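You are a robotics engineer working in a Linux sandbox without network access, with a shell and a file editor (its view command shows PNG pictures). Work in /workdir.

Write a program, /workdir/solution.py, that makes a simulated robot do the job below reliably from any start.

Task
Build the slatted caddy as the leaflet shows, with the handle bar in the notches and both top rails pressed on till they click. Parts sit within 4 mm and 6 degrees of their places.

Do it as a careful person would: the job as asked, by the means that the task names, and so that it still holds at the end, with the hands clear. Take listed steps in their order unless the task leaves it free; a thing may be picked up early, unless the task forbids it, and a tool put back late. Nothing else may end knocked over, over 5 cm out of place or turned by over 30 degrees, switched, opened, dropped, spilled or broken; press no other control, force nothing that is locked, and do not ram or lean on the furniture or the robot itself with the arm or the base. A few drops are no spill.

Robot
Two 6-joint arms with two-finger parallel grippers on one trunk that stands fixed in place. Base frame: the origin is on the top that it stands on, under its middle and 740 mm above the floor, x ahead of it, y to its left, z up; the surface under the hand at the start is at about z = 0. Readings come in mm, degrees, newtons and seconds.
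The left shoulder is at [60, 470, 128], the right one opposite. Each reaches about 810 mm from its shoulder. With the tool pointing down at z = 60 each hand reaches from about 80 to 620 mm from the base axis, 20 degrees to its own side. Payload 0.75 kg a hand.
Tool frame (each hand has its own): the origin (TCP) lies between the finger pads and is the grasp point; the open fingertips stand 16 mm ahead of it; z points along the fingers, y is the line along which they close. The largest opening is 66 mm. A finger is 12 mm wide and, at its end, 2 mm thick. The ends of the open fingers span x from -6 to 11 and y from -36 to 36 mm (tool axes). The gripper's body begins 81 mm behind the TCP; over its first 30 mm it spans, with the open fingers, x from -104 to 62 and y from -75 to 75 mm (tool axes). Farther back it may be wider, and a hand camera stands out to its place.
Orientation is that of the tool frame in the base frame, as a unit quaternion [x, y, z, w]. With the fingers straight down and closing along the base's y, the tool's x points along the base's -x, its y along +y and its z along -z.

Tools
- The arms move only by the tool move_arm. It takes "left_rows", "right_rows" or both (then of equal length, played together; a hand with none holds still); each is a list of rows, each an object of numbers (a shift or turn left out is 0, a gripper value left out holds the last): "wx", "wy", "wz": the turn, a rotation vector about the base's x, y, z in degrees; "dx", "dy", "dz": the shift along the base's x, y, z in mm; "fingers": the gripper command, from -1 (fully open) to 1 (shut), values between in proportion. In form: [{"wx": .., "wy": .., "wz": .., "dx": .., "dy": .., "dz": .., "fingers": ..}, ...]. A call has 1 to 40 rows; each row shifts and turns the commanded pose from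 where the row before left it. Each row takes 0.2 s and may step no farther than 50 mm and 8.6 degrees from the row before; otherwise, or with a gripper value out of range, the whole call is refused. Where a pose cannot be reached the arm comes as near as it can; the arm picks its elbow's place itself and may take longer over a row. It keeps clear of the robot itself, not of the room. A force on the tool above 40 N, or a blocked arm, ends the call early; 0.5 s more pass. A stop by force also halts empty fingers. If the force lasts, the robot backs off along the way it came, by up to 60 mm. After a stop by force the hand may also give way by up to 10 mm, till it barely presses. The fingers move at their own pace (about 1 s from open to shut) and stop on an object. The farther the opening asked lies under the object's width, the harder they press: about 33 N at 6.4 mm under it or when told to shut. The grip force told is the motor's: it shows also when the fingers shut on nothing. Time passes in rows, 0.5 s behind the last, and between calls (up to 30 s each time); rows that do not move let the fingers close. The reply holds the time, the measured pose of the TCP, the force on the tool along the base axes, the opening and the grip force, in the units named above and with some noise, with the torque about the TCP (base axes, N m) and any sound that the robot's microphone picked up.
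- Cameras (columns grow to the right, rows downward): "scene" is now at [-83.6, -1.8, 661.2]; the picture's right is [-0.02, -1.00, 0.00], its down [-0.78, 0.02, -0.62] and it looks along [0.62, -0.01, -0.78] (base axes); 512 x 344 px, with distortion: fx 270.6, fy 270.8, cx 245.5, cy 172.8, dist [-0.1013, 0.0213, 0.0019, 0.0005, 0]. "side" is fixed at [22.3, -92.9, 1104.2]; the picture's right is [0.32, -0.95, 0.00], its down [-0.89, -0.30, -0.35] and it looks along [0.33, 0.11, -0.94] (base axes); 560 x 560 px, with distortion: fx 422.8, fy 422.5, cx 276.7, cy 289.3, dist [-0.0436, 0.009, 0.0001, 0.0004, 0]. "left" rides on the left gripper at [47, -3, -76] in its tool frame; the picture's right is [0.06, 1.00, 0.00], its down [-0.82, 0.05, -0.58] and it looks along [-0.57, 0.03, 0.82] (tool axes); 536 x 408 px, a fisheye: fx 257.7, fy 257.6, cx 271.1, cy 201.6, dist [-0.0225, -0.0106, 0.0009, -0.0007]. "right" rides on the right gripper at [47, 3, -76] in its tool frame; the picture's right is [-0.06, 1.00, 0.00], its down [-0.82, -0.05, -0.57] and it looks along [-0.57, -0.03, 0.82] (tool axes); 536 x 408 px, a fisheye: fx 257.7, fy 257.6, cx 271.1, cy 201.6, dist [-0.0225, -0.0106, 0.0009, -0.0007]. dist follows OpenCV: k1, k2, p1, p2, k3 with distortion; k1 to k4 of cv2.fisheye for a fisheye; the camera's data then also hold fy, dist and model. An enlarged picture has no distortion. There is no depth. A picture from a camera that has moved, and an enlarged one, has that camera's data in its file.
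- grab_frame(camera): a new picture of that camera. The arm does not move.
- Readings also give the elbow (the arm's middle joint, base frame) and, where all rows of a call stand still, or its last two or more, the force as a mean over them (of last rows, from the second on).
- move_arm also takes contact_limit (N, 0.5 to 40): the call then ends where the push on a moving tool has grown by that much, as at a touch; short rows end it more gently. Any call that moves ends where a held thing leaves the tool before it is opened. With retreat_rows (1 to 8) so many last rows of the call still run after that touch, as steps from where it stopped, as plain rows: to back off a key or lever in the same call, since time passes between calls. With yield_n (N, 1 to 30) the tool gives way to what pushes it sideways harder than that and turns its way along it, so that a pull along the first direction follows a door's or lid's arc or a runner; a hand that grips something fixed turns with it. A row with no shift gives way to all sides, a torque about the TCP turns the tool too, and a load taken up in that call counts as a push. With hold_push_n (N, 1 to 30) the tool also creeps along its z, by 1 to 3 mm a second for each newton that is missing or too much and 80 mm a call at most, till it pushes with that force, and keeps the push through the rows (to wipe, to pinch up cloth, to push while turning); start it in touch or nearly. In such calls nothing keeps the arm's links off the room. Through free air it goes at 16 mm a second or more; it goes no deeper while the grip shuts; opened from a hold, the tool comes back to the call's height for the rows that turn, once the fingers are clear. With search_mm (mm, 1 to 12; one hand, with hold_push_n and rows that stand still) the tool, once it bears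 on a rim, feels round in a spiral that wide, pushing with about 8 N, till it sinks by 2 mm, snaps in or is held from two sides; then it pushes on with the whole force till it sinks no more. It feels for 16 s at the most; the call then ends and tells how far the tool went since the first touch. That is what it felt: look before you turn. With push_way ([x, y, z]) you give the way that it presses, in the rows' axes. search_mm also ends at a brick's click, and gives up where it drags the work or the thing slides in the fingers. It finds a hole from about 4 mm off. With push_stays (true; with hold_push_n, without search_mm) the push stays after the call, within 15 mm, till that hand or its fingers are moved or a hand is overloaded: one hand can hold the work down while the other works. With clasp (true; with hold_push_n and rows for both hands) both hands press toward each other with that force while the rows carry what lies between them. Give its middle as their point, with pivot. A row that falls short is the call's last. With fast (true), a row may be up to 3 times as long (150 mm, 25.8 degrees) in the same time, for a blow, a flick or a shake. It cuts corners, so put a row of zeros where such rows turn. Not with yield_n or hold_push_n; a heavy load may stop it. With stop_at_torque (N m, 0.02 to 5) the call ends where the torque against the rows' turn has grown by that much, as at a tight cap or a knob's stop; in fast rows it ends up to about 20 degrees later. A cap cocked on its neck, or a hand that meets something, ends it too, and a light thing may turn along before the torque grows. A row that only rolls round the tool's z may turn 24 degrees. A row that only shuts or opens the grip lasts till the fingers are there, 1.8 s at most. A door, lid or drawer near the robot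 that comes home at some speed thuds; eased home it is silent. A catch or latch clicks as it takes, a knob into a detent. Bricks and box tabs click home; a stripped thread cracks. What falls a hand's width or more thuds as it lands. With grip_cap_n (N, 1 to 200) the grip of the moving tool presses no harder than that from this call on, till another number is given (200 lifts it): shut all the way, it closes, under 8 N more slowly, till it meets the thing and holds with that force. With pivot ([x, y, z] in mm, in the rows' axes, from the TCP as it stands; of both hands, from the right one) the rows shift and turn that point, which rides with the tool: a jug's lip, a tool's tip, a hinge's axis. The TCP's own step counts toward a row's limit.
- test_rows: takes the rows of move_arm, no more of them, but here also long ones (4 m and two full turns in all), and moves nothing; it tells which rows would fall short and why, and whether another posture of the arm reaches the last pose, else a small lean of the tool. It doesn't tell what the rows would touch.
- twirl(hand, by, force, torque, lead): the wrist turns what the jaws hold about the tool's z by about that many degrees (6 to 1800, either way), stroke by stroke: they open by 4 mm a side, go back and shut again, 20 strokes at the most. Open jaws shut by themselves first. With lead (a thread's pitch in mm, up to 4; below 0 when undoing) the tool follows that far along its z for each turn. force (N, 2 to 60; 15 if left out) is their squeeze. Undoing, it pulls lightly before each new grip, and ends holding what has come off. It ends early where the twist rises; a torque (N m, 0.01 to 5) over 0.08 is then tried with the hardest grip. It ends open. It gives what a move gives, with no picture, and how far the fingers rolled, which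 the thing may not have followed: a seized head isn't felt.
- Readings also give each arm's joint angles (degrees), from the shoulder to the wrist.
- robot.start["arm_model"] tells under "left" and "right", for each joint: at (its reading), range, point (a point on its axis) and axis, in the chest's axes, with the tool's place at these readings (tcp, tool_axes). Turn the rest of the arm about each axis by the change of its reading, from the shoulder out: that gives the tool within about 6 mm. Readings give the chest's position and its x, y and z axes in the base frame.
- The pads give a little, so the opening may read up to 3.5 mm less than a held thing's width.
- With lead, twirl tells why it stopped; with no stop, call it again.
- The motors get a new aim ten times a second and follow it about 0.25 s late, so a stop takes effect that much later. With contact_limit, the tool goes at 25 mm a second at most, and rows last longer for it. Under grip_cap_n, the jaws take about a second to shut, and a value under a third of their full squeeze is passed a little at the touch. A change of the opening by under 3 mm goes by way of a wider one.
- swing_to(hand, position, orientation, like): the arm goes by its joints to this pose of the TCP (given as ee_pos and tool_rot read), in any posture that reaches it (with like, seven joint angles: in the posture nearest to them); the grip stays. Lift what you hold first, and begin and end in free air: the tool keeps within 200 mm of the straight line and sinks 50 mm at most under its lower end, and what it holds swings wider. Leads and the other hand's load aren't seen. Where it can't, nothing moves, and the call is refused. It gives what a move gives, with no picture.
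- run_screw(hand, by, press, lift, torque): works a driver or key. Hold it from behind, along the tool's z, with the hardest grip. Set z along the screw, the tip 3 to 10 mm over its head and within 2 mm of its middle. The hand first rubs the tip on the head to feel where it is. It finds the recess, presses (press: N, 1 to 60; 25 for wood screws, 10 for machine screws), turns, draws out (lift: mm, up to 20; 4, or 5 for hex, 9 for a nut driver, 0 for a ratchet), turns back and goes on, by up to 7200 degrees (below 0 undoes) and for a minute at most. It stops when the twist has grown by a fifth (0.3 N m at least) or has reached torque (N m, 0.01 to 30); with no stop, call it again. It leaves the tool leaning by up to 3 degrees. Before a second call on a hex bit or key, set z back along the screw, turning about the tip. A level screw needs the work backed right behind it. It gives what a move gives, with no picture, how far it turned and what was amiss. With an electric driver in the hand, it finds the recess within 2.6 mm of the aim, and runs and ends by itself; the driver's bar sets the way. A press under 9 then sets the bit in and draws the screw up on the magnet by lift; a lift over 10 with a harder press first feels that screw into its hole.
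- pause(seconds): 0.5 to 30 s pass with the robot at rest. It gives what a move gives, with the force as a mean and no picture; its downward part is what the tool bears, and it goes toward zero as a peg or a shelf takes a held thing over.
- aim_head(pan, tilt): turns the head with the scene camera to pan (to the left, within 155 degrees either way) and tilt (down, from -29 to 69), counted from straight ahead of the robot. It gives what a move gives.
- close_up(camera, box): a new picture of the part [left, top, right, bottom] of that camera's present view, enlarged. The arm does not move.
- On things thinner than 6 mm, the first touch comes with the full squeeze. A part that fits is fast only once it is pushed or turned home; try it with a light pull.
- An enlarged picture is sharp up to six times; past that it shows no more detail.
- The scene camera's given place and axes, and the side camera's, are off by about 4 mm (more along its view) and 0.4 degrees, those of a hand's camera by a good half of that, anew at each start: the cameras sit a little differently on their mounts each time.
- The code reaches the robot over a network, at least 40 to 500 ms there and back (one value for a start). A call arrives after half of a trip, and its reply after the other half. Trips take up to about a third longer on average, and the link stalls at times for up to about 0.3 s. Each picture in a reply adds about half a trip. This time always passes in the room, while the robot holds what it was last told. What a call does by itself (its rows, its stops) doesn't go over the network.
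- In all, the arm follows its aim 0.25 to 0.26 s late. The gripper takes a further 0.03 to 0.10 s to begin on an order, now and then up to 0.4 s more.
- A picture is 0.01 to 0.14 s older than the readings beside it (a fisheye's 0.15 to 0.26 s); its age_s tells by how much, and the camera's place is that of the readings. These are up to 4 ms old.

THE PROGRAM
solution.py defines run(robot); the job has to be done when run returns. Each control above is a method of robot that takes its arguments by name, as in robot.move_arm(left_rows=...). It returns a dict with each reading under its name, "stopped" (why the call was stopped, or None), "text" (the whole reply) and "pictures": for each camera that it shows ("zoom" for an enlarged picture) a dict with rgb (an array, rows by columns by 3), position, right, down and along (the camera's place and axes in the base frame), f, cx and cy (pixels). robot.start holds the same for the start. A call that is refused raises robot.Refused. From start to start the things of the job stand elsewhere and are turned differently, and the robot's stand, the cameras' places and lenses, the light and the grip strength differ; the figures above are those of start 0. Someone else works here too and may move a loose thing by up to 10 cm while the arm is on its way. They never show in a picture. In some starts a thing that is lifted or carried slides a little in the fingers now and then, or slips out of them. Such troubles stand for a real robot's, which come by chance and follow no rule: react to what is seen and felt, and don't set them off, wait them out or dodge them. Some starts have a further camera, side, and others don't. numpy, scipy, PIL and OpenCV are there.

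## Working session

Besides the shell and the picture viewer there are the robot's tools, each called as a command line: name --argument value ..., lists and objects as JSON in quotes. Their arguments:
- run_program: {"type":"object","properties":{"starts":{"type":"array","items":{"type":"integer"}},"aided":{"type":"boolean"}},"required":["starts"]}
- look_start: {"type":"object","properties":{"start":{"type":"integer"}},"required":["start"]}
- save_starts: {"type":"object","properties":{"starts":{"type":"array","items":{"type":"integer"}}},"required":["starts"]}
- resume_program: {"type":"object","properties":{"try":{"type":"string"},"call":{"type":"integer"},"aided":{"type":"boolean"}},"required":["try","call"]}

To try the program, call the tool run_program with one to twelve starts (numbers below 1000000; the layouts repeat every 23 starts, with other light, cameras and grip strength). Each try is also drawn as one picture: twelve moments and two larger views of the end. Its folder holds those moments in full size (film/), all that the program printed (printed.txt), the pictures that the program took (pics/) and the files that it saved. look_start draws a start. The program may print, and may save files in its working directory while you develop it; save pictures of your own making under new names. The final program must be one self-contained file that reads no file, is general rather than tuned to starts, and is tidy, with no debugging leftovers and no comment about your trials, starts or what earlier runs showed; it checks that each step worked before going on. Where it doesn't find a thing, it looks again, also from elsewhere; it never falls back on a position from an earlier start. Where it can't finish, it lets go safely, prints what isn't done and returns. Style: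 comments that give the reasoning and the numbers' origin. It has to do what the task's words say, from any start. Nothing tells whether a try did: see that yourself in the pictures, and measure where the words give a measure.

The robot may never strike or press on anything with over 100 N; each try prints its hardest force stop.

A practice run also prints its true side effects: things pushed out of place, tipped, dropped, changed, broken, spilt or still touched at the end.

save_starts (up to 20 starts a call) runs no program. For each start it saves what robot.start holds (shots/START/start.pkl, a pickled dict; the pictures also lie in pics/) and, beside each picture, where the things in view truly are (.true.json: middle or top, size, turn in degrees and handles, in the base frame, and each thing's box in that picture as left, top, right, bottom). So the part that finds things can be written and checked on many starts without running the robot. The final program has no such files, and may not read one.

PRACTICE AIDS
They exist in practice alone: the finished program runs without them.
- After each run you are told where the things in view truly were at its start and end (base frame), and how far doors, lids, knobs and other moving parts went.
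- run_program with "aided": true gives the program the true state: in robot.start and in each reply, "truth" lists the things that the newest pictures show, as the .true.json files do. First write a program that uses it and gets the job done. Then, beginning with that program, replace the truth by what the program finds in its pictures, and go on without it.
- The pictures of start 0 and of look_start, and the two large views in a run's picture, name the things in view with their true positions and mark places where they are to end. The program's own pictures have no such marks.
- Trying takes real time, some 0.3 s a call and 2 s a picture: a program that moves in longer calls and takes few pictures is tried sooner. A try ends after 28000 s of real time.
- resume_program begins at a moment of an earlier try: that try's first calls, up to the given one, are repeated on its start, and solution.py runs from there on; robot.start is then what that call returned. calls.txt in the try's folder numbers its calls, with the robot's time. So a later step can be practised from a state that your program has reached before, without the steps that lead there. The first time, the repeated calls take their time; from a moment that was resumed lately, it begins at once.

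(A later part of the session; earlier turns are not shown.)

```bash
cd /workdir && cat dev/p3_arm.py && cat dev/wrap.py
```

```text
# ----------------------------------------------------------------------------------- moving

class Trouble(Exception):
    """A step did not work out; the builder looks round and tries again."""


class Fumble(Trouble):
    """A held part can't be used, and has to be laid down first."""


def camera_pose(data):
    axes = Rotation.from_matrix(np.array([data["right"], data["down"], data["along"]]).T)
    return pose(data["position"], axes.as_rotvec(degrees=True))


def levers(q):
    """Gravity's lever on each joint, in link lengths."""
    upper, fore = sin(q[..., 1] + 11), sin(q[..., 1] + q[..., 2])
    none = np.zeros_like(fore)
    return np.stack([none, upper + fore, fore, none, sin(q[..., [1, 2, 4]].sum(-1)), none], -1)


def sag(q):
    """How far gravity holds each joint off its aim, from commands compared with readings."""
    upper, fore = sin(q[..., 1] + 11), sin(q[..., 1] + q[..., 2])
    return np.multiply.outer(upper, [0, 1.16, 0, 0, 0, 0]) + np.multiply.outer(
        fore, [0, 0.73, 0.55, 0, 0, 0])


def friction(q):
    """How far each joint stops short of its aim. It grows with the joint's load."""
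    return 0.44 * np.abs(sag(q)) + [0.18, 0, 0, 0.03, 0.03, 0]


UNMODELLED = np.array([0.8, 0.8, 0.8, 0.2, 0.2, 0.2])  # what joint offsets don't explain
PARK = np.array([-25.0, -25, 105, 0, 100, 0])  # high and turned outwards: it hides no part


class Arm(Chain):
    """One arm: where it truly is, and moves that make up for its soft, sticky joints.

    q is the joints' reading and goal the reading that is wanted. The command is ahead of the
    goal by the sag, by lead (friction, the way each joint last went) and by a learnt trim.
    """

    def __init__(self, robot, world, side):
        super().__init__(side)
        self.robot, self.world, self.side = robot, world, side
        # The task tells of 2 to 6 degrees at the hand; pictures put nearly all at the wrist.
        self.offsets = world.add_errors([0.5, 0.5, 0.5, 2.5, 2.5, 2.5])
        self.give = world.add_errors([0, 0.4, 0.4, 0, 0.5, 0])
        self.rest = world.add_errors(UNMODELLED)
        self.q = None
        self.read(robot.start)
        self.camera = Thing(world, "camera")
        mount = inv(self.tool(self.q)) @ camera_pose(robot.start["pictures"][side])
        self.camera.put(self, mount, [2, 2, 2, 0.25, 0.25, 0.25])
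        self.command = self.tool(self.q)
        self.goal, self.lead, self.trim = self.q, np.zeros(6), np.zeros(6)
        self.known = True
        world.arms.append(self)

    def read(self, reply):
        """Takes in a reply's readings. The unmodelled error changes over some 15 cm."""
        self.opening = reply[self.side + "_opening"]
        self.force = np.array(reply.get(self.side + "_mean force", reply[self.side + "_force"]))
        heard = " ".join(re.findall("heard:.*", reply["text"]))
        self.world.clicks += heard.count("snap") - heard.count("pop")
        turn = Rotation.from_quat(reply[self.side + "_tool_rot"]).as_rotvec(degrees=True)
        reading = pose(reply[self.side + "_ee_pos"], turn)
        if self.q is not None:
            step = change(self.tool(self.q), reading)
            self.world.forget(self.rest, UNMODELLED, np.exp(-norm(step[:3]) / 150 - norm(step[3:]) / 60))
        self.q = self.solve(reading)

    def misread(self, q, state):
        return state[..., self.offsets] + state[..., self.give] * (levers(q) - levers(PARK))

    def at(self, state=None):
        """The tool's true pose."""
        state = self.world.state if state is None else state
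        return changed(self.tool(self.q + self.misread(self.q, state)), state[..., self.rest])

    def joints(self, tool):
        """The reading at which the tool truly has this pose."""
        q = self.solve(changed(tool, -self.world.state[self.rest]))
        return q - self.misread(q, self.world.state)

    def bodies(self, state=None):
        upper, fore, _ = self.links(self.q)
        tool, foot = self.at(state), pose(self.shoulder * (1, 1, 0))
        return [(None, foot, PEDESTAL), (self, upper, UPPER_ARM), (self, fore, FOREARM),
                (self, tool, WRIST), (self, tool, finger_shape(self.opening))]

    @property
    def load(self):
        return next(iter(self.world.on(self)), None)

    def clearance(self, q, opening, skip=(), floor=True):
        """For each reading q, the room that would be left round the arm and its load."""
        _, fore, tool = self.links(q + self.misread(q, self.world.state))
        parts = [(tool, fill(finger_shape(opening).boxes, 14), 0), (tool, fill(WRIST.boxes, 25), 5),
                 (fore, fill(FOREARM.boxes, 45), 10)]
        if self.load and self.load not in skip:
            parts.append((tool @ self.load.local(), fill(self.load.shape.boxes, 14), 0))
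        points = np.concatenate([moved(frame, cloud) for frame, cloud, _ in parts], -2)
        margin = np.concatenate([np.full(len(cloud), extra) for _, cloud, extra in parts])
        # Fingertips may come close to the table.
        room = np.minimum(points[..., 2] + (3 if floor else 20), 40)
        for owner, frame, shape in self.world.bodies():
            if owner is None or owner not in (self, self.load, *skip):
                local = moved(inv(frame), points)
                near = distance(local, shape.hull[None]) < room
                room[near] = np.minimum(room[near], distance(local[near], shape.boxes))
        return (room - margin).min(-1)

    def rows(self, poses):
        """Rows from the present command through the poses, within a row's limits."""
        rows, last = [], self.command
        for one in poses:
            step, last = change(last, one), one
            count = 1 + int(max(norm(step[:3]) / 49, norm(step[3:]) / 8.4))
            rows += count * [dict(zip(("dx", "dy", "dz", "wx", "wy", "wz"), (step / count).tolist()))]
        return rows

    def send(self, rows, **options):
        reply = self.robot.move_arm(**{self.side + "_rows": rows}, **options)
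        self.read(reply)
        return reply["stopped"]

    def follow(self, path, pressing=False, **options):
        """Moves the goal through the path of readings. Returns why it was stopped, or None.
        When pressing, the arm may touch something, so nothing is learnt from where it ends."""
        aims, last = [], self.goal
        for q in path:
            moving = np.abs(q - last) > 0.05
            self.lead = np.where(moving, friction(q) * np.sign(q - last), self.lead)
            last = np.where(moving, q, last)
            aims.append(q + self.lead + self.trim - sag(q))
        if not pressing:
            # The motors' aims are only renewed once the command is 1 mm or 0.6 degrees away.
            # A last flick of the roll joint renews them without moving the TCP.
            aims.insert(-1, aims[-1] + (0, 0, 0, 0, 0, 1.4))
        poses = self.tool(aims)
        rows = self.rows(poses) + 2 * [{"dz": 0.0}]  # two still rows let the wrist settle
        passed, self.command, self.goal = np.r_[self.command[None], poses], poses[-1], path[-1]
        for first in range(0, len(rows), 40):
            stopped = self.send(rows[first:first + 40], **options)
            if stopped:
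                self.resume(passed, stopped)
                return stopped
        if not pressing:
            self.trim, self.goal = self.trim + self.goal - self.q, self.q
        return None

    def resume(self, passed, stopped):
        """After a stop the command is the measured pose, or the nearest one on the rows' line."""
        self.command = self.tool(self.q)
        if "row's line" in stopped:
            line = np.array([changed(a, share * change(a, b)) for a, b in zip(passed, passed[1:])
                             for share in np.linspace(0, 1, 12)])
            self.command = line[norm(line[:, :3, 3] - self.command[:3, 3]).argmin()]
        self.goal = self.q
        self.lead = self.solve(self.command) - self.q - self.trim + sag(self.q)

    def swing(self, q):
        """A move with an absolute command, which clears any error in keeping count of the rows."""
        self.command = self.tool(q - sag(q))
        self.read(self.robot.swing_to(
            hand=self.side, position=self.command[:3, 3].tolist(), like=np.insert(q, 2, 0).tolist(),
            orientation=Rotation.from_matrix(self.command[:3, :3]).as_quat().tolist()))
        self.goal, self.lead, self.trim = self.q, q - self.q, np.zeros(6)

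    def line(self, tool, pace):
        """Readings along the straight way from the goal to a true pose, pace mm a row."""
        start, end = self.tool(self.goal), self.tool(self.joints(tool))
        step = change(start, end)
        count = int(max(norm(step[:3]), 4 * norm(step[3:])) / pace) + 1
        path = self.solve(changed(start, np.outer(np.arange(1, count + 1) / count, step)))
        if joint_room(path).min() < 0:
            raise Trouble(f"the {self.side} arm can't reach so far")
        return path

    def go(self, tool, pace=12, **options):
        """A straight move through free air."""
        stopped = self.follow(self.line(tool, pace), **options)
        if stopped or np.abs(self.trim).max() > 3:
            raise Trouble(f"the {self.side} arm was held up ({stopped})")

    def travel(self, q, skip=()):
        """A long move in joint space, bent upwards or inwards as far as obstacles ask for."""
        def path(bend, shares):
            return self.goal + np.outer(shares, q - self.goal) + np.outer(sin(180 * shares), bend)

        bends = np.array([[0, -up, up - out, 0, out, 0] for up, out in [
            (0, 0), (4, 4), (8, 10), (20, 8), (16, 20), (35, 10), (45, 25)]])
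        best, most = None, -np.inf
        for bend in bends:
            ways = path(bend, np.linspace(0, 1, 25))
            room = self.clearance(ways, self.opening, skip)
            # Where the ends themselves are tight, the way need be no freer near them.
            wanted = np.minimum(22, np.minimum(room[0] + np.arange(25) * 3,
                                               room[-1] + np.arange(25)[::-1] * 3) - 2)
            spare = min((room - wanted).min(), joint_room(ways).min(), 0)
            if spare > most:
                best, most = bend, spare
            if spare == 0:
                break
        tools = self.tool(path(best, np.linspace(0, 1, 25)))
        steps = np.array([change(a, b) for a, b in zip(tools, tools[1:])])
        count = 3 + int(max(norm(steps[:, :3]).sum() / 24, norm(steps[:, 3:]).sum() / 4.5))
        eased = (1 - np.cos(np.pi * np.arange(1, count + 1) / count)) / 2
        stopped = self.follow(path(best, eased))
        if stopped or np.abs(self.trim).max() > 3:
            raise Trouble(f"the {self.side} arm was held up ({stopped})")

    def by_wrist(self, point, moves, frame):
        """Steps of the wrist's joints that move a point of the tool frame by dx, dy and a yaw in
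        a frame's axes. The big joints stick and jump by a millimetre or two; the wrist runs freely."""
        now, *turned = inv(frame) @ self.tool(self.q + np.eye(7, 6, -1)[[0, 4, 5, 6]]) @ pose(point)
        slopes = np.array([change(now, one)[[0, 1, 5]] for one in turned])
        return moves @ inv(slopes) @ np.eye(6)[3:]

    def settle(self, tool, within, point=(0, 0, 0), frame=np.eye(4)):
        """Brings a point of the tool frame to where this tool pose has it, within so many mm
        across a frame's z. The wrist does the last bit, which tilts the tool by under a degree."""
        for attempt in range(4):
            off = change(*inv(frame) @ self.tool([self.q, self.joints(tool)]) @ pose(point))
            if attempt < 2 and (abs(off[2]) > 2 or norm(off[:2]) > 2 + within or norm(off[3:5]) > 1):
                step = self.joints(tool) - self.q
                step[:3] *= np.abs(step[:3]) > 0.1
            elif norm(off[:2]) > within or abs(off[5]) > within / 2:
                step = self.by_wrist(point, off[[0, 1, 5]], frame).clip(-1.5, 1.5)
            else:
                return
            self.follow([self.q + step])

    def lifted(self, heights):
        """The goals that lie so far straight above the present one."""
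        goal = self.tool(self.goal + self.misread(self.goal, self.world.state))
        return self.joints(raised(changed(goal, self.world.state[self.rest]), heights))

    def shift(self, height, pace):
        """Moves the goal up or down, whatever the tool touches."""
        count = int(abs(height) / pace) + 1
        return self.follow(self.lifted(np.linspace(0, height, count + 1)[1:]), pressing=True)

    def wriggle(self, drop, sink, point, sway):
        """Goes down by drop, and then by sink while a point of the tool frame swings round
        three times in a growing ellipse, up to sway across the fingers and half that along."""
        shares = np.r_[np.zeros(3), np.linspace(0, 1, 22)[1:], 1, 1]
        heights = -np.r_[np.linspace(0, drop, 4)[1:], drop + sink * shares[3:]]
        size = sway * shares * np.r_[np.ones(24), 0.5, 0]
        across = unit(self.at()[:3, 1] * (1, 1, 0))
        moves = (np.outer(size * sin(1080 * shares + 90), across)
                 + np.outer(size * sin(1080 * shares) / 2, np.cross(Z, across)))
        return self.follow(self.lifted(heights) + self.by_wrist(point, moves, pose()), pressing=True)

    def push(self, force, depth):
        """Presses down till it takes this force, or by depth at most. The arm gives by 0.4 to
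        1.4 mm a newton, so that no step overshoots by much."""
        while self.force[2] < force and depth > 0:
            step = min(np.clip(0.5 * (force - self.force[2]), 3, 6), depth)
            depth -= step
            if self.shift(-step, 2.5):
                break

    def fingers(self, opening):
        self.send([{"fingers": float(np.clip(1 - opening / 33, -1, 1))}])

    def refuses(self, q):
        """Whether the robot's own check (reach, and keeping clear of itself) fails at reading q."""
        above = self.solve(raised(self.tool(q), 100))
        last, rows = self.command, []
        for one in self.tool(np.r_[np.linspace(self.q, PARK, 4), np.linspace(PARK, above, 5), [q]]):
            step, last = change(last, one), one
            rows.append(dict(zip(("dx", "dy", "dz", "wx", "wy", "wz"), step.tolist())))
        text = self.robot.test_rows(**{self.side + "_rows": rows})["text"]
        short = re.search(rf"short: row [\d, ]*\b{len(rows)}\b", text)
        return bool(short) and "other arm" not in text  # that one will have made way

# ======================= development harness =======================
import pickle, os, io, time, traceback, json, sys
np.set_printoptions(precision=1, suppress=True, linewidth=250)
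_S = dict(calls=0, fits=0, t=0, log=None, pic=None)
def debug(*a):
    print(f"[{_S['calls']} {_S['t']:.0f}s]", *a, file=_S['log'], flush=True)
class _Pick(pickle.Pickler):
    def persistent_id(self, o):
        if isinstance(o, Shape): return 'shape:' + next(k for k, v in SHAPES.items() if v is o)
        if isinstance(o, _Robot): return 'robot'
        if isinstance(o, Picture): return None
    def reducer_override(self, o):
        if isinstance(o, type) and o.__name__ in ('Builder', 'World', 'Arm', 'Thing', 'Seat'): return (eval, (f'__import__("builtins")._ns["{o.__name__}"]',))
        return NotImplemented
def _load(f, robot=None, ns=None):
    import builtins; builtins._ns = ns or globals()
    class U(pickle.Unpickler):
        def persistent_load(self, k): return robot if k == 'robot' else builtins._ns['SHAPES'][k[6:]]
    return U(open(f, 'rb')).load()
def checkpoint(b):
    _Pick(open(f"ck{_S['calls']}.pkl", 'wb')).dump(b); debug('checkpoint')
class _Robot:
    def __init__(s, r): s._r = r; s.start = r.start; s.Refused = r.Refused
    def __getattr__(s, name):
        def call(**k):
            if time.time() - _S['t0'] > LIMIT: raise SystemError('real time limit')
            D = _S.get('drop')
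            if D and name == 'move_arm' and D[0] + '_rows' in k:
                key = D[0] + '_rows'; rows = k[key]; i = max(int((D[1] - _S['t']) / 0.2), 0)
                if 'fingers' in rows[0]: _S['drop'] = None
                elif i < len(rows) - 2:
                    _S['drop'] = None; rows = [dict(r) for r in rows[:i + 4]]; rows[i]['fingers'] = max(1 - (D[2] + 5) / 33, -1)
                    _S['calls'] += 2; s._r.move_arm(**{key: rows}); o = s._r.move_arm(**{key: [{'fingers': 1}]}); o['stopped'] = 'induced drop'; _S['t'] = o['time']; debug('INDUCED', _S['t'] - D[3], o[D[0] + '_ee_pos']); return o
            _S['calls'] += 1; o = getattr(s._r, name)(**k); _S['t'] = o.get('time', _S['t'])
            extra = [l for l in o['text'].split('\n') if not l.startswith(('left_', 'right_', 'time', 'chest', 'head pan', 'left joints', 'right joints'))]
            if extra and name not in ('close_up', 'test_rows'): debug('TEXT', name, extra)
            if name == 'test_rows' and 'every row' not in o['text']: debug('test', o['text'][:150])
            if 'truth' in o: _S['truth'] = o.pop('truth')
            return o
        return call
_pinit = Picture.__init__
def _init(s, data, camera):
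    _pinit(s, data, camera); s.meta = {k: v for k, v in data.items() if k != 'rgb'}; s.meta['call'] = _S['calls']
Picture.__init__ = _init
_fit = World.fit
def _logfit(w, picture, things, *a, **k):
    _S['fits'] += 1; n = _S['fits']
    _Pick(open(f"fits/{n}.pkl", 'wb')).dump((w, picture.meta, picture.camera, things))
    b = inv(picture.camera.at()) @ things[0].at(); s = _fit(w, picture, things, *a, **k); c = change(b, inv(picture.camera.at()) @ things[0].at())
    debug(f"   fit{n} {picture.camera.parent.side if picture.camera.parent else 'scene'} {things[0].kind}x{len(things)} {s:.2f} d={norm(c[:3]):.1f}/{norm(c[3:]):.1f}"); return s
World.fit = _logfit
_follow = Arm.follow
def _logfollow(a, path, *x, **k):
    q0, aim0, t0 = a.q.copy(), a.solve(a.command), _S['t']; r = _follow(a, path, *x, **k)
    _S['mv'].write(json.dumps(dict(call=_S['calls'], side=a.side, n=len(path), dt=_S['t'] - t0, q0=q0.tolist(), aim0=aim0.tolist(), want=np.array(path[-1]).tolist(), q=a.q.tolist(), aim=a.solve(a.command).tolist(), f=a.force.tolist(), stop=r, fn=sys._getframe(1).f_code.co_name)) + '\n'); _S['mv'].flush(); return r
Arm.follow = _logfollow
Thing.last_place = None; Builder.slides = 3; World.clicks = 0; Builder.nudges = []
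_take = Builder.take; _rng = []
def _droptake(b, arm, part, grip):
    first = part.parent not in b.arms; _take(b, arm, part, grip)
    if not _rng: _rng.append(np.random.default_rng(int(abs(arm.q[0]) * 1e4) + _S['calls']))
    if first and not getattr(part, 'dropped', 0) and _rng[0].random() < DROPS:
        part.dropped = 1; _S['drop'] = (arm.side, _S['t'] + _rng[0].uniform(1.0, 10), arm.opening, _S['t'])
Builder.take = _droptake
_ff = Builder.find_fallen
def _logff(b, part, least):
    _Pick(open(f"ff{_S['calls']}.pkl", 'wb')).dump((b, part)); _ff(b, part, least)
    debug('TRUTH', [(t['name'], t['centre'], t.get('yaw')) for t in _S.get('truth', []) if t['name'].split()[-1] == part.kind.split()[-1] and part.last_place is not None and norm(np.array(t['centre'][:2]) - (part.at()[:2, 3] if part.known else part.last_place[:2])) < (30 if part.known else 150)])
Builder.find_fallen = _logff
_run = run
def run(robot):
    os.makedirs('fits', exist_ok=True); _S['log'] = open('dbg.txt', 'w'); _S['mv'] = open('mv.txt', 'w'); r = _Robot(robot); t0 = _S['t0'] = time.time()
    try:
        if RESUME:
            assert robot.start['time'] > 1, 'resume build used on a fresh start'
            ck = RESUME[min(RESUME, key=lambda t: abs(t - robot.start['time']))]; print(ck[-22:])
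            _S['calls'] = int(ck.split('ck')[-1][:-4]); _load(ck, r).build()
        else: _run(r)
    except Exception:
        debug(traceback.format_exc()); print(traceback.format_exc()[-200:])
    print('real %.0fs cpu %.0fs' % (time.time() - t0, time.process_time()))
_add = Builder.add_part
def _shoveadd(b):
    # dev only: the robot itself drags the caddy to a bad place, then forgets that it did
    if SHOVE and not _S.get('shoved'):
        if 'at' not in _S: _S['rg'] = np.random.default_rng(int(abs(b.arms[0].q[0]) * 1e4) + int(b.base.at()[0, 3] * 100)); _S['at'] = _S['rg'].integers(1, 11)
        if len(b.built()) >= _S['at']:
            _S['shoved'] = 1; now = b.base.at(); best = None
            for k in range(150):
                a = _S['rg'].uniform(0, 6.283); r = _S['rg'].uniform(70, 125); step = np.array([r * np.cos(a), r * np.sin(a), 0, 0, 0, _S['rg'].uniform(-20, 20)])
                if (b.base_room(changed(now, np.linspace(.2, 1, 6)[:, None] * step)) >= min(b.base_room(now) - 1, 5)).all():
                    c = b.awkwardness(changed(now, step)[None])[0]
                    if best is None or c > best[0]: best = c, step
            way = best and b.sliding(best[1]); debug('SHOVE', len(b.built()), best, b.awkwardness(now[None]), bool(way))
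            if way:
                b.slide_base(*way); b.back_off(); b.base.put(None, now, SHOVED); checkpoint(b); raise Trouble('shoved')
    _add(b)
Builder.add_part = _shoveadd
```

```bash
cd /workdir && sed -n 1,500p dev/p4_job.py
```

```text
# --------------------------------------------------------------------------------- planning

class Seat:
    """A part's place on the base. mouth is how far above it the part first meets the caddy."""

    def __init__(self, step, kind, x, y, foot, first_touch):
        self.step, self.kind, self.mouth = step, kind, first_touch - foot
        self.part = self.turned = None  # the part that is in it, and that part's pose
        self.place = pose((x, y, foot + SHAPES[kind].size[2] / 2), 90 * Z if x else 0 * Z)
        self.grips = [(cost, grip) for cost, grip in grips(kind) if self.leaves_room(grip)]

    def leaves_room(self, grip):
        """Whether a hand with this grip stays clear of the posts."""
        fingers = finger_shape(open_for(SHAPES[self.kind].size[1]))
        return all(distance(moved(self.place @ grip, fill(shape.boxes, 8)), SHAPES["base"].boxes).min()
                   > margin for shape, margin in [(fingers, 1), (WRIST, 5)])


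def leaflet_seats():
    """The leaflet's steps 2 to 7; step 1 is the base itself."""
    upper, notch = PLATE_TOP + SLAT_HEIGHT, POST_TOP - NOTCH_DEPTH
    rows = [(2, "long slat", 0, POST_Y, PLATE_TOP, POST_TOP),
            (3, "end slat", POST_X, 0, PLATE_TOP, POST_TOP),
            (4, "long slat", 0, POST_Y, upper, POST_TOP),
            (5, "notched slat", POST_X, 0, upper, POST_TOP),
            (6, "handle bar", 0, 0, notch, POST_TOP),
            (7, "top rail", PEG_X, 0, POST_TOP, PEG_TOP)]
    return [Seat(step, kind, s * x, s * y, foot, touch) for step, kind, x, y, foot, touch in rows
            for s in ((-1, 1) if x or y else (1,))]


# Where along each part to grip it, best first. Off its middle, the hand's camera (47 mm to
# the tool's +x) looks straight down on the nearer end.
GRIP_SPOTS = {"long slat": (35, 20, 48, 5), "end slat": (0, 8, -8), "notched slat": (22, -22),
              "handle bar": (50, 30, 70, 0), "top rail": (0, 20, 38)}
HORNS = (-31, 31)  # spots beside the notch; any part can be gripped there from any side
FINGERTIP = 16.0
CLICK_FORCES = (15, 22, 30)  # the robot stops by itself at 40 N
APPROACH = 35.0  # height over the mouth from which the hand first looks
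STAGES = np.array([60, 30, 12, 0])  # of an approach, at which the room is checked
UNREACHABLE = 100.0
PASSING = 8.0  # the cost of passing a part from hand to hand


def symmetries(kind):
    """Turns after which a part is the same."""
    turns = [pose(), about(Z, 180)]
    return turns if kind == "notched slat" else turns + [about(X, 180), about(Y, 180)]


def grip_at(top, spot, tilt, short):
    """The tool's pose on a part that reaches top above and below its middle. The fingertips go
    26 mm deep, or end so much short of the underside."""
    tip = FINGERTIP * sin(90 - tilt) + 8 * abs(sin(tilt))
    return pose((spot, 0, max(top - 10, tip + short - top))) @ about(X, 180) @ about(Y, tilt)


def grips(kind):
    """Cost and tool pose, in the part's frame, of the grips with which it can be put in.
    A tilt along the part lengthens the reach."""
    for (rank, spot), tilt in product(enumerate(GRIP_SPOTS[kind]), (0, -6, 6, -12, 12, -24, 24)):
        yield 0.5 * rank + (tilt / 12) ** 2, grip_at(SHAPES[kind].size[2] / 2, spot, tilt, 3)


def side_grips(shape, spots, tilts):
    """Cost and tool pose of grips from all four long sides."""
    for roll, yaw, spot, tilt in product(range(0, 360, 90), (0, 180), spots, tilts):
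        turn = about(X, roll) @ about(Z, yaw)
        grip = turn @ grip_at(abs(turn[:3, 2]) @ shape.size / 2, spot - 8 * sin(tilt), tilt, 2)
        if distance(moved(grip, fill(WRIST.boxes, 15)), shape.boxes).min() > 8:
            yield (spot / 50) ** 2 + (tilt / 25) ** 2, grip


def end_grips(shape):
    for yaw, roll in product((0, 180), range(0, 360, 90)):
        yield 2, about(Z, yaw) @ about(X, roll) @ pose((shape.size[0] / 2 - 10) * X) @ about(Y, -90)


def any_grips(kind):
    """For a part that can't be taken as usual."""
    shape = SHAPES[kind]
    far = shape.size[0] / 2 - (30 if kind == "handle bar" else 16)  # the bar's ends are narrower
    spots = HORNS if kind == "notched slat" else np.linspace(-far, far, 2 * int(far / 18) + 1)
    return [*side_grips(shape, spots, range(-60, 61, 20)), *end_grips(shape)]


def width_in(shape, grip):
    return abs(grip[:3, 1]) @ shape.size


def fit_together(shape, *two):
    """Whether two hands can have these grips on one part. Each comes from its own side, so
    that they meet at about a right angle."""
    if not 55 < angle(two[0][:3, 2], two[1][:3, 2]) < 118:
        return False
    a, b = (np.r_[finger_shape(open_for(width_in(shape, grip))).boxes, WRIST.boxes] for grip in two)
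    relative = inv(two[0]) @ two[1]
    return all(distance(moved(frame, fill(one, 14)), other).min() > 6
               for frame, one, other in [(relative, b, a), (inv(relative), a, b)])


def strain(wrist):
    """Cost of a wrist place, from the shoulder. The arm is 606 long when straight, and grows
    shaky on the way there; close to its own foot the hand gets in the arm's way."""
    far, near = norm(wrist) - 545, 260 - norm(wrist[..., :2])
    return np.where(far > 47, UNREACHABLE, (far.clip(0) / 25) ** 2 + (near.clip(0) / 50) ** 2)


def crowding(tcp):
    """Cost of a TCP place near the trunk, which the hand's body brushes at 95 mm."""
    return ((140 - norm(tcp[..., :2])).clip(0) / 14) ** 2


def effort(arm, tool, lift):
    """Cost of reaching a tool pose, and the poses that much above it and behind it."""
    if tool[..., 2, 2].max() > -0.45:
        return UNREACHABLE
    tools = np.array([tool, raised(tool, lift), backed(tool, lift)])
    cramped = joint_room(arm.joints(tools)) < 7
    return np.where(cramped, UNREACHABLE, strain(arm.wrist(tools))).max(0)


def cheapest(ways):
    """Those of the ways (a cost comes first in each) that can be done, the cheapest first."""
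    return sorted((way for way in ways if way[0] < UNREACHABLE / 2), key=lambda way: way[0])


def open_for(width):
    """An opening that leaves room for an error of 6 mm."""
    return min(width + 12, 66)


# --------------------------------------------------------------------------------- building

HAND_VIEW = [110, 0, 430, 260]  # the part of a hand's picture that holds the work
HEAD_VIEWS = [(0, 58), (-30, 62), (30, 62)]  # the first one takes in the whole table
# Spreads in mm and degrees, in a thing's own axes: x, y, z and the turns about them.
GUESSED = [7, 7, 0.3, 0.1, 0.1, 3]  # a thing on the table, as the search gives it
NUDGED = [0.7, 0.7, 0, 0, 0, 0.3]  # what the base may have shifted between two looks
SHOVED = [3, 3, 0, 0, 0, 1.5]
DRAGGED = [10, 10, 0.5, 0.2, 0.2, 5]
IN_SLOT = [1.5, 0.5, 0.2, 1.5, 0.1, 0.3]
IN_HAND = [1.0, 0.3, 1.0, 0.3, 1.0, 0.3]  # the pads fix y and the turns about x and z
SWIVELLED = [0.25, 0, 0.3, 0, 0.8, 0]
SLIPPED = [5, 0.2, 5, 0.2, 8, 0.2]
SEATED = [1, 0.6, 1, 0.6, 0.7, 0.3]
WEDGED = [4, 1, 15, 2, 8, 1]
FALLEN = [3, 3, 3, 5, 3, 2.5]
STIRRED = [0.3, 0.3, 0.3, 0.5, 0.2, 0.2]
SURE = 0.8  # true matches bear out nine tenths of the rims or more, false ones two thirds
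LIKELY = 0.6  # enough for a thing that is known to be about there
# Scores of the search for a fallen part. Seams and shadows alone can add up to 2000.
CLEAR, FAINT = 2100, 600


class Builder:

    def __init__(self, robot):
        self.robot, self.world = robot, World()
        self.arms = [Arm(robot, self.world, side) for side in ("left", "right")]
        self.head = Thing(self.world, "camera")
        self.lens = {key: robot.start["pictures"]["scene"][key] for key in ("f", "cx", "cy", "dist")}
        self.frame = np.array(robot.start["pictures"]["scene"]["rgb"].shape[1::-1])
        self.head.put(None, pose(), [4, 4, 4, 0.4, 0.4, 0.4])
        self.head_view = None
        self.seats = leaflet_seats()
        self.leaflet, self.base = self.world.add("leaflet"), self.world.add("base")
        self.holders, self.parts = [], []
        for kind, slats in [("long holder", 4 * ["long slat"]),
                            ("end holder", 2 * ["notched slat"] + 2 * ["end slat"])]:
            self.holders.append(self.world.add(kind))
            for slat, y in zip(slats, SLOTS):
                self.parts.append(self.world.add(slat))
                self.parts[-1].put(self.holders[-1], pose((0, y, HOLDER_FLOOR + SLAT_HEIGHT / 2)), IN_SLOT)
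        self.parts += [self.world.add(kind) for kind in ("top rail", "top rail", "handle bar")]
        self.calibrated, self.nudges, self.slides = [], [], 0

    # ---- looking

    def overview(self, view=HEAD_VIEWS[0]):
        """Turns the head and takes its whole picture, which also tells where its camera is."""
        if view != self.head_view:
            self.robot.aim_head(pan=view[0], tilt=view[1])
            self.head_view = view
            self.world.loosen(self.head.errors, [1, 1, 1, 0.1, 0.1, 0.1])
        return self.scene_picture()

    def scene_picture(self, things=(), round_about=None):
        """From the head: a close-up of the things or round about a place, or the whole view."""
        low, high = np.zeros(2), self.frame - 1.0
        points = [one.corners() for one in things]
        if round_about is not None:
            points.append(round_about * (1, 1, 0) + grid((-150, 150), (-150, 150), [20]))
        if points:
            seen = moved(inv(self.head.at()), np.vstack(points))
            flat = seen[:, :2] / seen[:, 2:]
            flat *= 1 + self.lens["dist"][0] * norm(flat)[:, None] ** 2
            pixels = flat * self.lens["f"] + (self.lens["cx"], self.lens["cy"])
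            middle = np.clip((pixels.min(0) + pixels.max(0)) / 2, 20, high - 20)
            half = np.maximum(np.ptp(pixels, axis=0) / 2 + 10, self.frame / 12)
            low, high = np.maximum(middle - half, low), np.minimum(middle + half, high)
        data = self.robot.close_up(camera="scene", box=[*low.tolist(), *high.tolist()])["pictures"]["zoom"]
        self.head.nominal = camera_pose(data)
        return Picture(data, self.head)

    def hand_picture(self, arm, view=HAND_VIEW):
        data = self.robot.close_up(camera=arm.side, box=view)["pictures"]["zoom"]
        return Picture(data, arm.camera)

    def confirm(self, thing, guesses, pictures, spread, least):
        """Takes the guessed pose that the pictures bear out best, if they do so well enough."""
        def support(guess, least):
            thing.put(thing.parent, guess, np.zeros(6))
            return np.nan_to_num(self.world.track(thing, pictures, [spread], least))

        best = max(guesses, key=lambda guess: support(guess, 2)) if len(guesses) > 1 else guesses[0]
        if support(best, least) < least:
            thing.nominal = None
        return thing.known

    def find(self, thing, picture):
        """Looks all over a picture for a thing that stands on the table as it should, and tries
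        the best guesses up close."""
        if thing is self.leaflet:
            thing.put(None, next(self.world.guess_leaflet(picture), None), np.zeros(6))
            return
        thing.put(None, pose(), GUESSED)
        group = self.world.group(thing)
        points = np.vstack([moved(one.at(), np.r_[one.shape.points - 2.5 * sum(one.shape.faces),
                                                  fill(one.shape.boxes[:1], 20, 4)]) for one in group])
        points = points[::len(points) // 150 + 1]
        thing.nominal = None
        rest = pose(-thing.shape.hull[0, 2] * Z)
        for _, guess in zip(range(5), self.world.guess_wood(picture, points, rest)):
            thing.put(None, guess, GUESSED)
            guesses = [guess, guess @ about(Z, 180)][:len(group)]  # what is on it may tell
            if self.world.fit(picture, group, least=2) > 0.5 and self.confirm(
                    thing, guesses, [self.scene_picture(group)], GUESSED, SURE):
                return
            thing.nominal = None

    def likely_places(self, part):
        """Where to look for a fallen part: where the head sees stray wood, and then where the
        caddy hides things from the head."""
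        middle = self.base.at()[:3, 3]
        for place in [part.last_place] * (part.last_place is not None) + [None]:
            search = FallenSearch(self.world, [self.scene_picture(round_about=place)], part.shape)
            yield from search.guesses(FAINT, self.in_seats(part))[:1 + (place is None), :3, 3]
        yield from (middle, middle + (170, 80, 0), middle + (170, -80, 0))

    def in_seats(self, part):
        """Poses of a part that has dropped into its grooves or onto its pegs, at any depth."""
        return [self.base.at() @ raised(seat.place, height) for seat in self.open_seats()
                if seat.kind == part.kind for height in np.arange(0, seat.mouth, 2)]

    def find_fallen(self, part, least):
        """Looks for a part that may lie anyhow, with a hand's camera and the head's together:
        either alone can't tell how high it lies."""
        part.parent = part.nominal = None  # its holder may be what is missing
        turns = [pose(), about(X, 180)][:1 + (part.kind == "notched slat")]
        for place in self.likely_places(part):
            arm = min(self.arms, key=lambda one: norm(one.shoulder - place))
            self.take_turn(arm)
            pictures = self.look_down(arm, place, 220), self.scene_picture(round_about=place)
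            wood = [one for one in self.world.things if one.known and one.shape.wooden]
            self.world.fit(pictures[0], wood)
            search = FallenSearch(self.world, pictures, part.shape)
            for guess in search.guesses(least, self.in_seats(part)):
                if self.confirm(part, guess @ turns, pictures, FALLEN, SURE):
                    debug("RECOVER found", part.kind, part.at()[:3, 3], part.at()[2, :3], part.support)  #D
                    seat, place = self.entered(part)
                    if seat and self.is_home(part, place) and self.is_fast(part):
                        self.seat(part, seat, place)
                    return
            self.park(arm)

    def lost(self):
        """What is needed but not placed, big things first: they explain most of a picture."""
        full = [one for one in self.holders if any(part.parent is one for part in self.parts)]
        return [one for one in (self.leaflet, self.base, *full, *self.parts)
                if one.parent is None and not one.known]

    def survey(self):
        """With the hands out of the way: checks that all is where it was, and finds the rest."""
        doubted = []
        for thing in self.world.on(None):
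            group = self.world.group(thing)
            if group:
                picture = self.scene_picture(group)
                self.world.loosen(thing.errors, SHOVED)
                if self.world.fit(picture, group, SURE) < SURE:
                    doubted.append((thing, thing.at()))
                    self.lose(thing)
                    self.slides *= thing is not self.base
                # Slats and bar were checked from close by as they went in, and nothing lifts them.
                for part in self.world.on(thing):
                    if part.kind == "top rail" or part not in self.built():
                        self.inspect(part, [picture], 0.35)
        for view in HEAD_VIEWS:
            things = [one for one in self.lost() if "slat" not in one.kind]
            if things:
                picture = self.overview(view)
                for thing in things:
                    self.find(thing, picture)
        if self.head_view != HEAD_VIEWS[0]:
            self.overview()
        for thing, frame in doubted:
            # What is nowhere else may be half hidden under a fallen part.
            if not thing.known and "slat" not in thing.kind:
                self.confirm(thing, [frame], [self.scene_picture(round_about=frame[:3, 3])], GUESSED, 0.5)
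        for least, part in product((CLEAR, FAINT), self.parts):
            if self.base.known and not part.known:
                self.find_fallen(part, least)
        debug("survey", [(t.kind, t.at()[:3, 3].round().tolist(), round(heading(t.at()))) for t in self.world.on(None)], "lost", [t.kind for t in self.lost()])  #D

    def look_down(self, arm, place, height):
        """A picture from over a place, or from as near to that as the arm reaches with ease."""
        towards = place[:2] - arm.shoulder[:2]
        reach = np.clip(norm(towards) - 20, 280, 640 - 0.75 * height)
        spot = np.r_[arm.shoulder[:2] + reach * unit(towards), height]
        arm.travel(arm.joints(pose(spot, np.degrees(np.arctan2(*towards[::-1])) * Z) @ DOWN))
        return self.hand_picture(arm)

    def calibrate(self, arm):
        """An arm's first look goes to the base, which can't be mistaken for anything else;
        the arm's error may at first be half of the slats' spacing."""
        for height in 260, 200:
            if arm not in self.calibrated:
                picture = self.look_down(arm, self.base.at()[:3, 3], height)
                if self.world.fit(picture, self.world.group(self.base), SURE) >= SURE:
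                    self.calibrated.append(arm)
        if arm not in self.calibrated:
            raise Trouble(f"the {arm.side} hand does not see the base")

    def see(self, arm, thing):
        """A look with the hand's camera at a thing that is to be gripped."""
        picture, root = self.hand_picture(arm), thing.parent or thing
        if root in self.arms:
            self.check_grip(root)
            self.feel(thing, [picture])
        elif root in self.parts:
            if not self.world.track(thing, [picture], [STIRRED, FALLEN]) > LIKELY:
                self.lose(thing)
        elif not self.world.track(root, [picture], [NUDGED, SHOVED], 0.7, arm) >= 0.7:
            raise Trouble(f"the {root.kind} is not where it was")
        elif thing not in (root, *self.built()) and thing.support < LIKELY:
            self.inspect(thing, [picture], LIKELY)
        if not thing.known:
            raise Trouble(f"the {thing.kind} is not where it was")

    def watch(self, arm):
        """Measures the held part against the caddy. The hand's camera tells best how it lies
        sideways, the head's how high it is and how it tilts."""
        part, was = arm.load, arm.load.local()
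        self.check_grip(arm)
        pictures = self.hand_picture(arm), self.scene_picture([self.base, part])
        if not self.world.track(self.base, pictures, [NUDGED, SHOVED], SURE, arm) >= SURE:
            raise Trouble("the base is not where it was")
        self.feel(part, pictures)
        if norm(change(was, part.local())) > 10:  # the hand may no longer fit between the posts
            raise Trouble(f"the {part.kind} has slipped in the fingers")

    def check_grip(self, arm):
        if arm.opening < 5:  # the thinnest part reads 8.5 or more
            part = arm.load
            self.lose(part)
            raise Trouble(f"the {part.kind} has slipped out of the fingers")

    def feel(self, part, pictures):
        """Finds how a held part lies in the fingers, in which it may have slid or turned."""
        if not self.world.track(part, pictures, [SWIVELLED, SLIPPED], SURE) < SURE:
            return
        debug("SWUNG")  #D
        # It may have swung right down, and slid as far as the pads still hold it.
        arm, was, pads = part.parent, part.local(), pose(FINGERTIP / 2 * Z)
        pictures = [pictures[0], self.scene_picture([part, self.base])]
        shifts = pose(grid(np.arange(-42, 43, 6), [0], np.arange(-30, 31, 6)))
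        guesses = (pads @ about(Y, np.arange(-110, 111, 5))[:, None] @ inv(pads) @ shifts @ was).reshape(-1, 4, 4)
        held = distance((inv(guesses) @ pads)[:, :3, 3], part.shape.hull[None]) < 3
        sunk = (arm.at() @ guesses)[:, 2, 3] < part.at()[2, 3] + 15
        part.nominal = None
        best = FallenSearch(self.world, pictures, part.shape).shortlist(arm.at() @ guesses[held & sunk])
        if not self.confirm(part, [was, *inv(arm.at()) @ best], pictures, SLIPPED, LIKELY):
            part.put(arm, was, IN_HAND)
            raise Fumble(f"can't see how the {part.kind} lies in the fingers")

    def inspect(self, part, pictures, least):
        """Checks a part in a holder or the caddy. A seat whose part lies amiss is open again."""
        support = self.world.track(part, pictures, [np.multiply(0.3, SEATED), WEDGED])
        if support < least:
            self.lose(part)
        for seat in self.seats:
            if seat.part is part:
                debug("SEATED", part.kind, self.offset(part, seat.turned), support)  #D
                if self.offset(part, seat.turned)[2] < -2:  # a false match: it can't be that low
                    self.seat(part, seat, seat.turned)
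                # A rail that has not clicked rests 2 mm high.
                loose = not self.is_fast(part) and self.gap(part, seat.turned) > 1.3
                if loose or not self.is_home(part, seat.turned):
                    seat.part = None

    def is_home(self, part, place):
        off = self.offset(part, place)
        return norm(off[:3]) < 3.5 and norm(off[3:]) < 3  # the task allows 4 mm and 6 degrees

    def is_fast(self, part):
        """A rail must have been heard to snap on; the other parts just stand in their places."""
        rails = {one for one in (part, *self.built()) if one.kind == "top rail"}
        return part.kind != "top rail" or self.world.clicks >= len(rails)

    def entered(self, part):
        """The open seat in whose grooves or on whose pegs the part is, and its pose there."""
        for seat, turn in product(self.open_seats(), symmetries(part.kind)):
            if seat.kind == part.kind and seat.step == self.open_seats()[0].step:
                off = self.offset(part, seat.place @ turn)
                if norm(off[:2]) < 6 and norm(off[3:]) < 12 and off[2] < seat.mouth - 5:
                    return seat, seat.place @ turn
        return None, None

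    def seat(self, part, seat, place):
        part.put(self.base, place, SEATED)
        seat.part, seat.turned = part, place

    def lose(self, thing):
        thing.last_place = thing.at()[:3, 3]
        thing.parent = thing.nominal = None
        for seat in self.seats:
            if seat.part is thing:
                seat.part = None

    # ---- choosing

    def open_seats(self):
        return [seat for seat in self.seats if seat.part is None]

    def built(self):
        return [seat.part for seat in self.seats if seat.part]

    def other(self, arm):
        return self.arms[arm is self.arms[0]]

    def spare(self, kind):
        """Parts of a kind that are not built in: first one in a hand, then one that lies about,
        and of those in a holder the nearest to the robot."""
        used = self.built()
        parts = [one for one in self.parts if one.kind == kind and one.known and one not in used]
        return sorted(parts, key=lambda one: (
            one.parent not in self.arms, one.parent in self.holders, -round(one.at()[2, 3] / 20), one.at()[0, 3]))

    def is_clear(self, arm, path, opening, skip=(), room=1.5):
        """Whether the hand can go through these poses, of which the last is the deepest."""
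        path, tool = arm.joints(path), path[-1]
        if arm.clearance(path, opening, [*skip, *self.arms]).min() < room:
            return False
        # Near its own foot or the trunk, the robot has limits of its own.
        risky = norm(arm.wrist(tool)[:2]) < 300 or norm(tool[:2, 3]) < 190
        return not (risky and arm.refuses(path[-1]))

    def can_take(self, arm, part, grip):
        tool, opening = part.at() @ grip, open_for(width_in(part.shape, grip))
        # The last 4 mm are within the error of a fallen part's height, and are gone by feel.
        path = np.r_[raised(tool, [50, 20]), backed(tool, STAGES + 4)]
        return self.is_clear(arm, path, opening, [part])

    def can_put(self, arm, part, grip, place):
        tool, opening = self.base.at() @ place @ grip, open_for(part.shape.size[1])
        return self.is_clear(arm, raised(tool, STAGES), opening, [part], 0)

    def ways_in(self, arm, kind, grip):
        """Cost, seat and the part's pose on the base, for each way to put in a part so gripped."""
        seats, ways = self.open_seats(), []
        for seat, turn in product(seats, symmetries(kind)):
            tool = self.base.at() @ seat.place @ turn @ grip
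            if seat.step == seats[0].step and tool[2, 2] < -0.8:
                ways.append((effort(arm, tool, seat.mouth + APPROACH), seat, seat.place @ turn))
        return cheapest(ways)

    def usual_grips(self, arm, kind):
        """Cost and grip, and the part's pose on the base, for all that this arm can put in."""
        return cheapest((cost + more, turn @ grip, place) for (cost, grip), turn
                        in product(self.open_seats()[0].grips, symmetries(kind))
                        for more, _, place in self.ways_in(arm, kind, turn @ grip))

    def direct_pick(self, part):
        """The easiest arm and grip that take a part and put it in, or None."""
        ways = cheapest((cost + effort(arm, part.at() @ grip, 55), arm, grip, place)
                        for arm in self.arms for cost, grip, place in self.usual_grips(arm, part.kind))
        return next(((arm, grip) for _, arm, grip, place in ways
                     if self.can_take(arm, part, grip) and self.can_put(arm, part, grip, place)), None)

    def second_grips(self, arm, part, passes=2):
        """Like usual_grips, with added grips (and no pose) from which the part is passed on again."""
        ways = self.usual_grips(arm, part.kind)
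        if passes:
            onward = self.second_grips(self.other(arm), part, passes - 1)
            for cost, grip in *end_grips(part.shape), *side_grips(part.shape, HORNS, [0]):
                costs = (more for more, second, _ in onward if fit_together(part.shape, grip, second))
                ways.append((cost + PASSING + next(costs, UNREACHABLE), grip, None))
```

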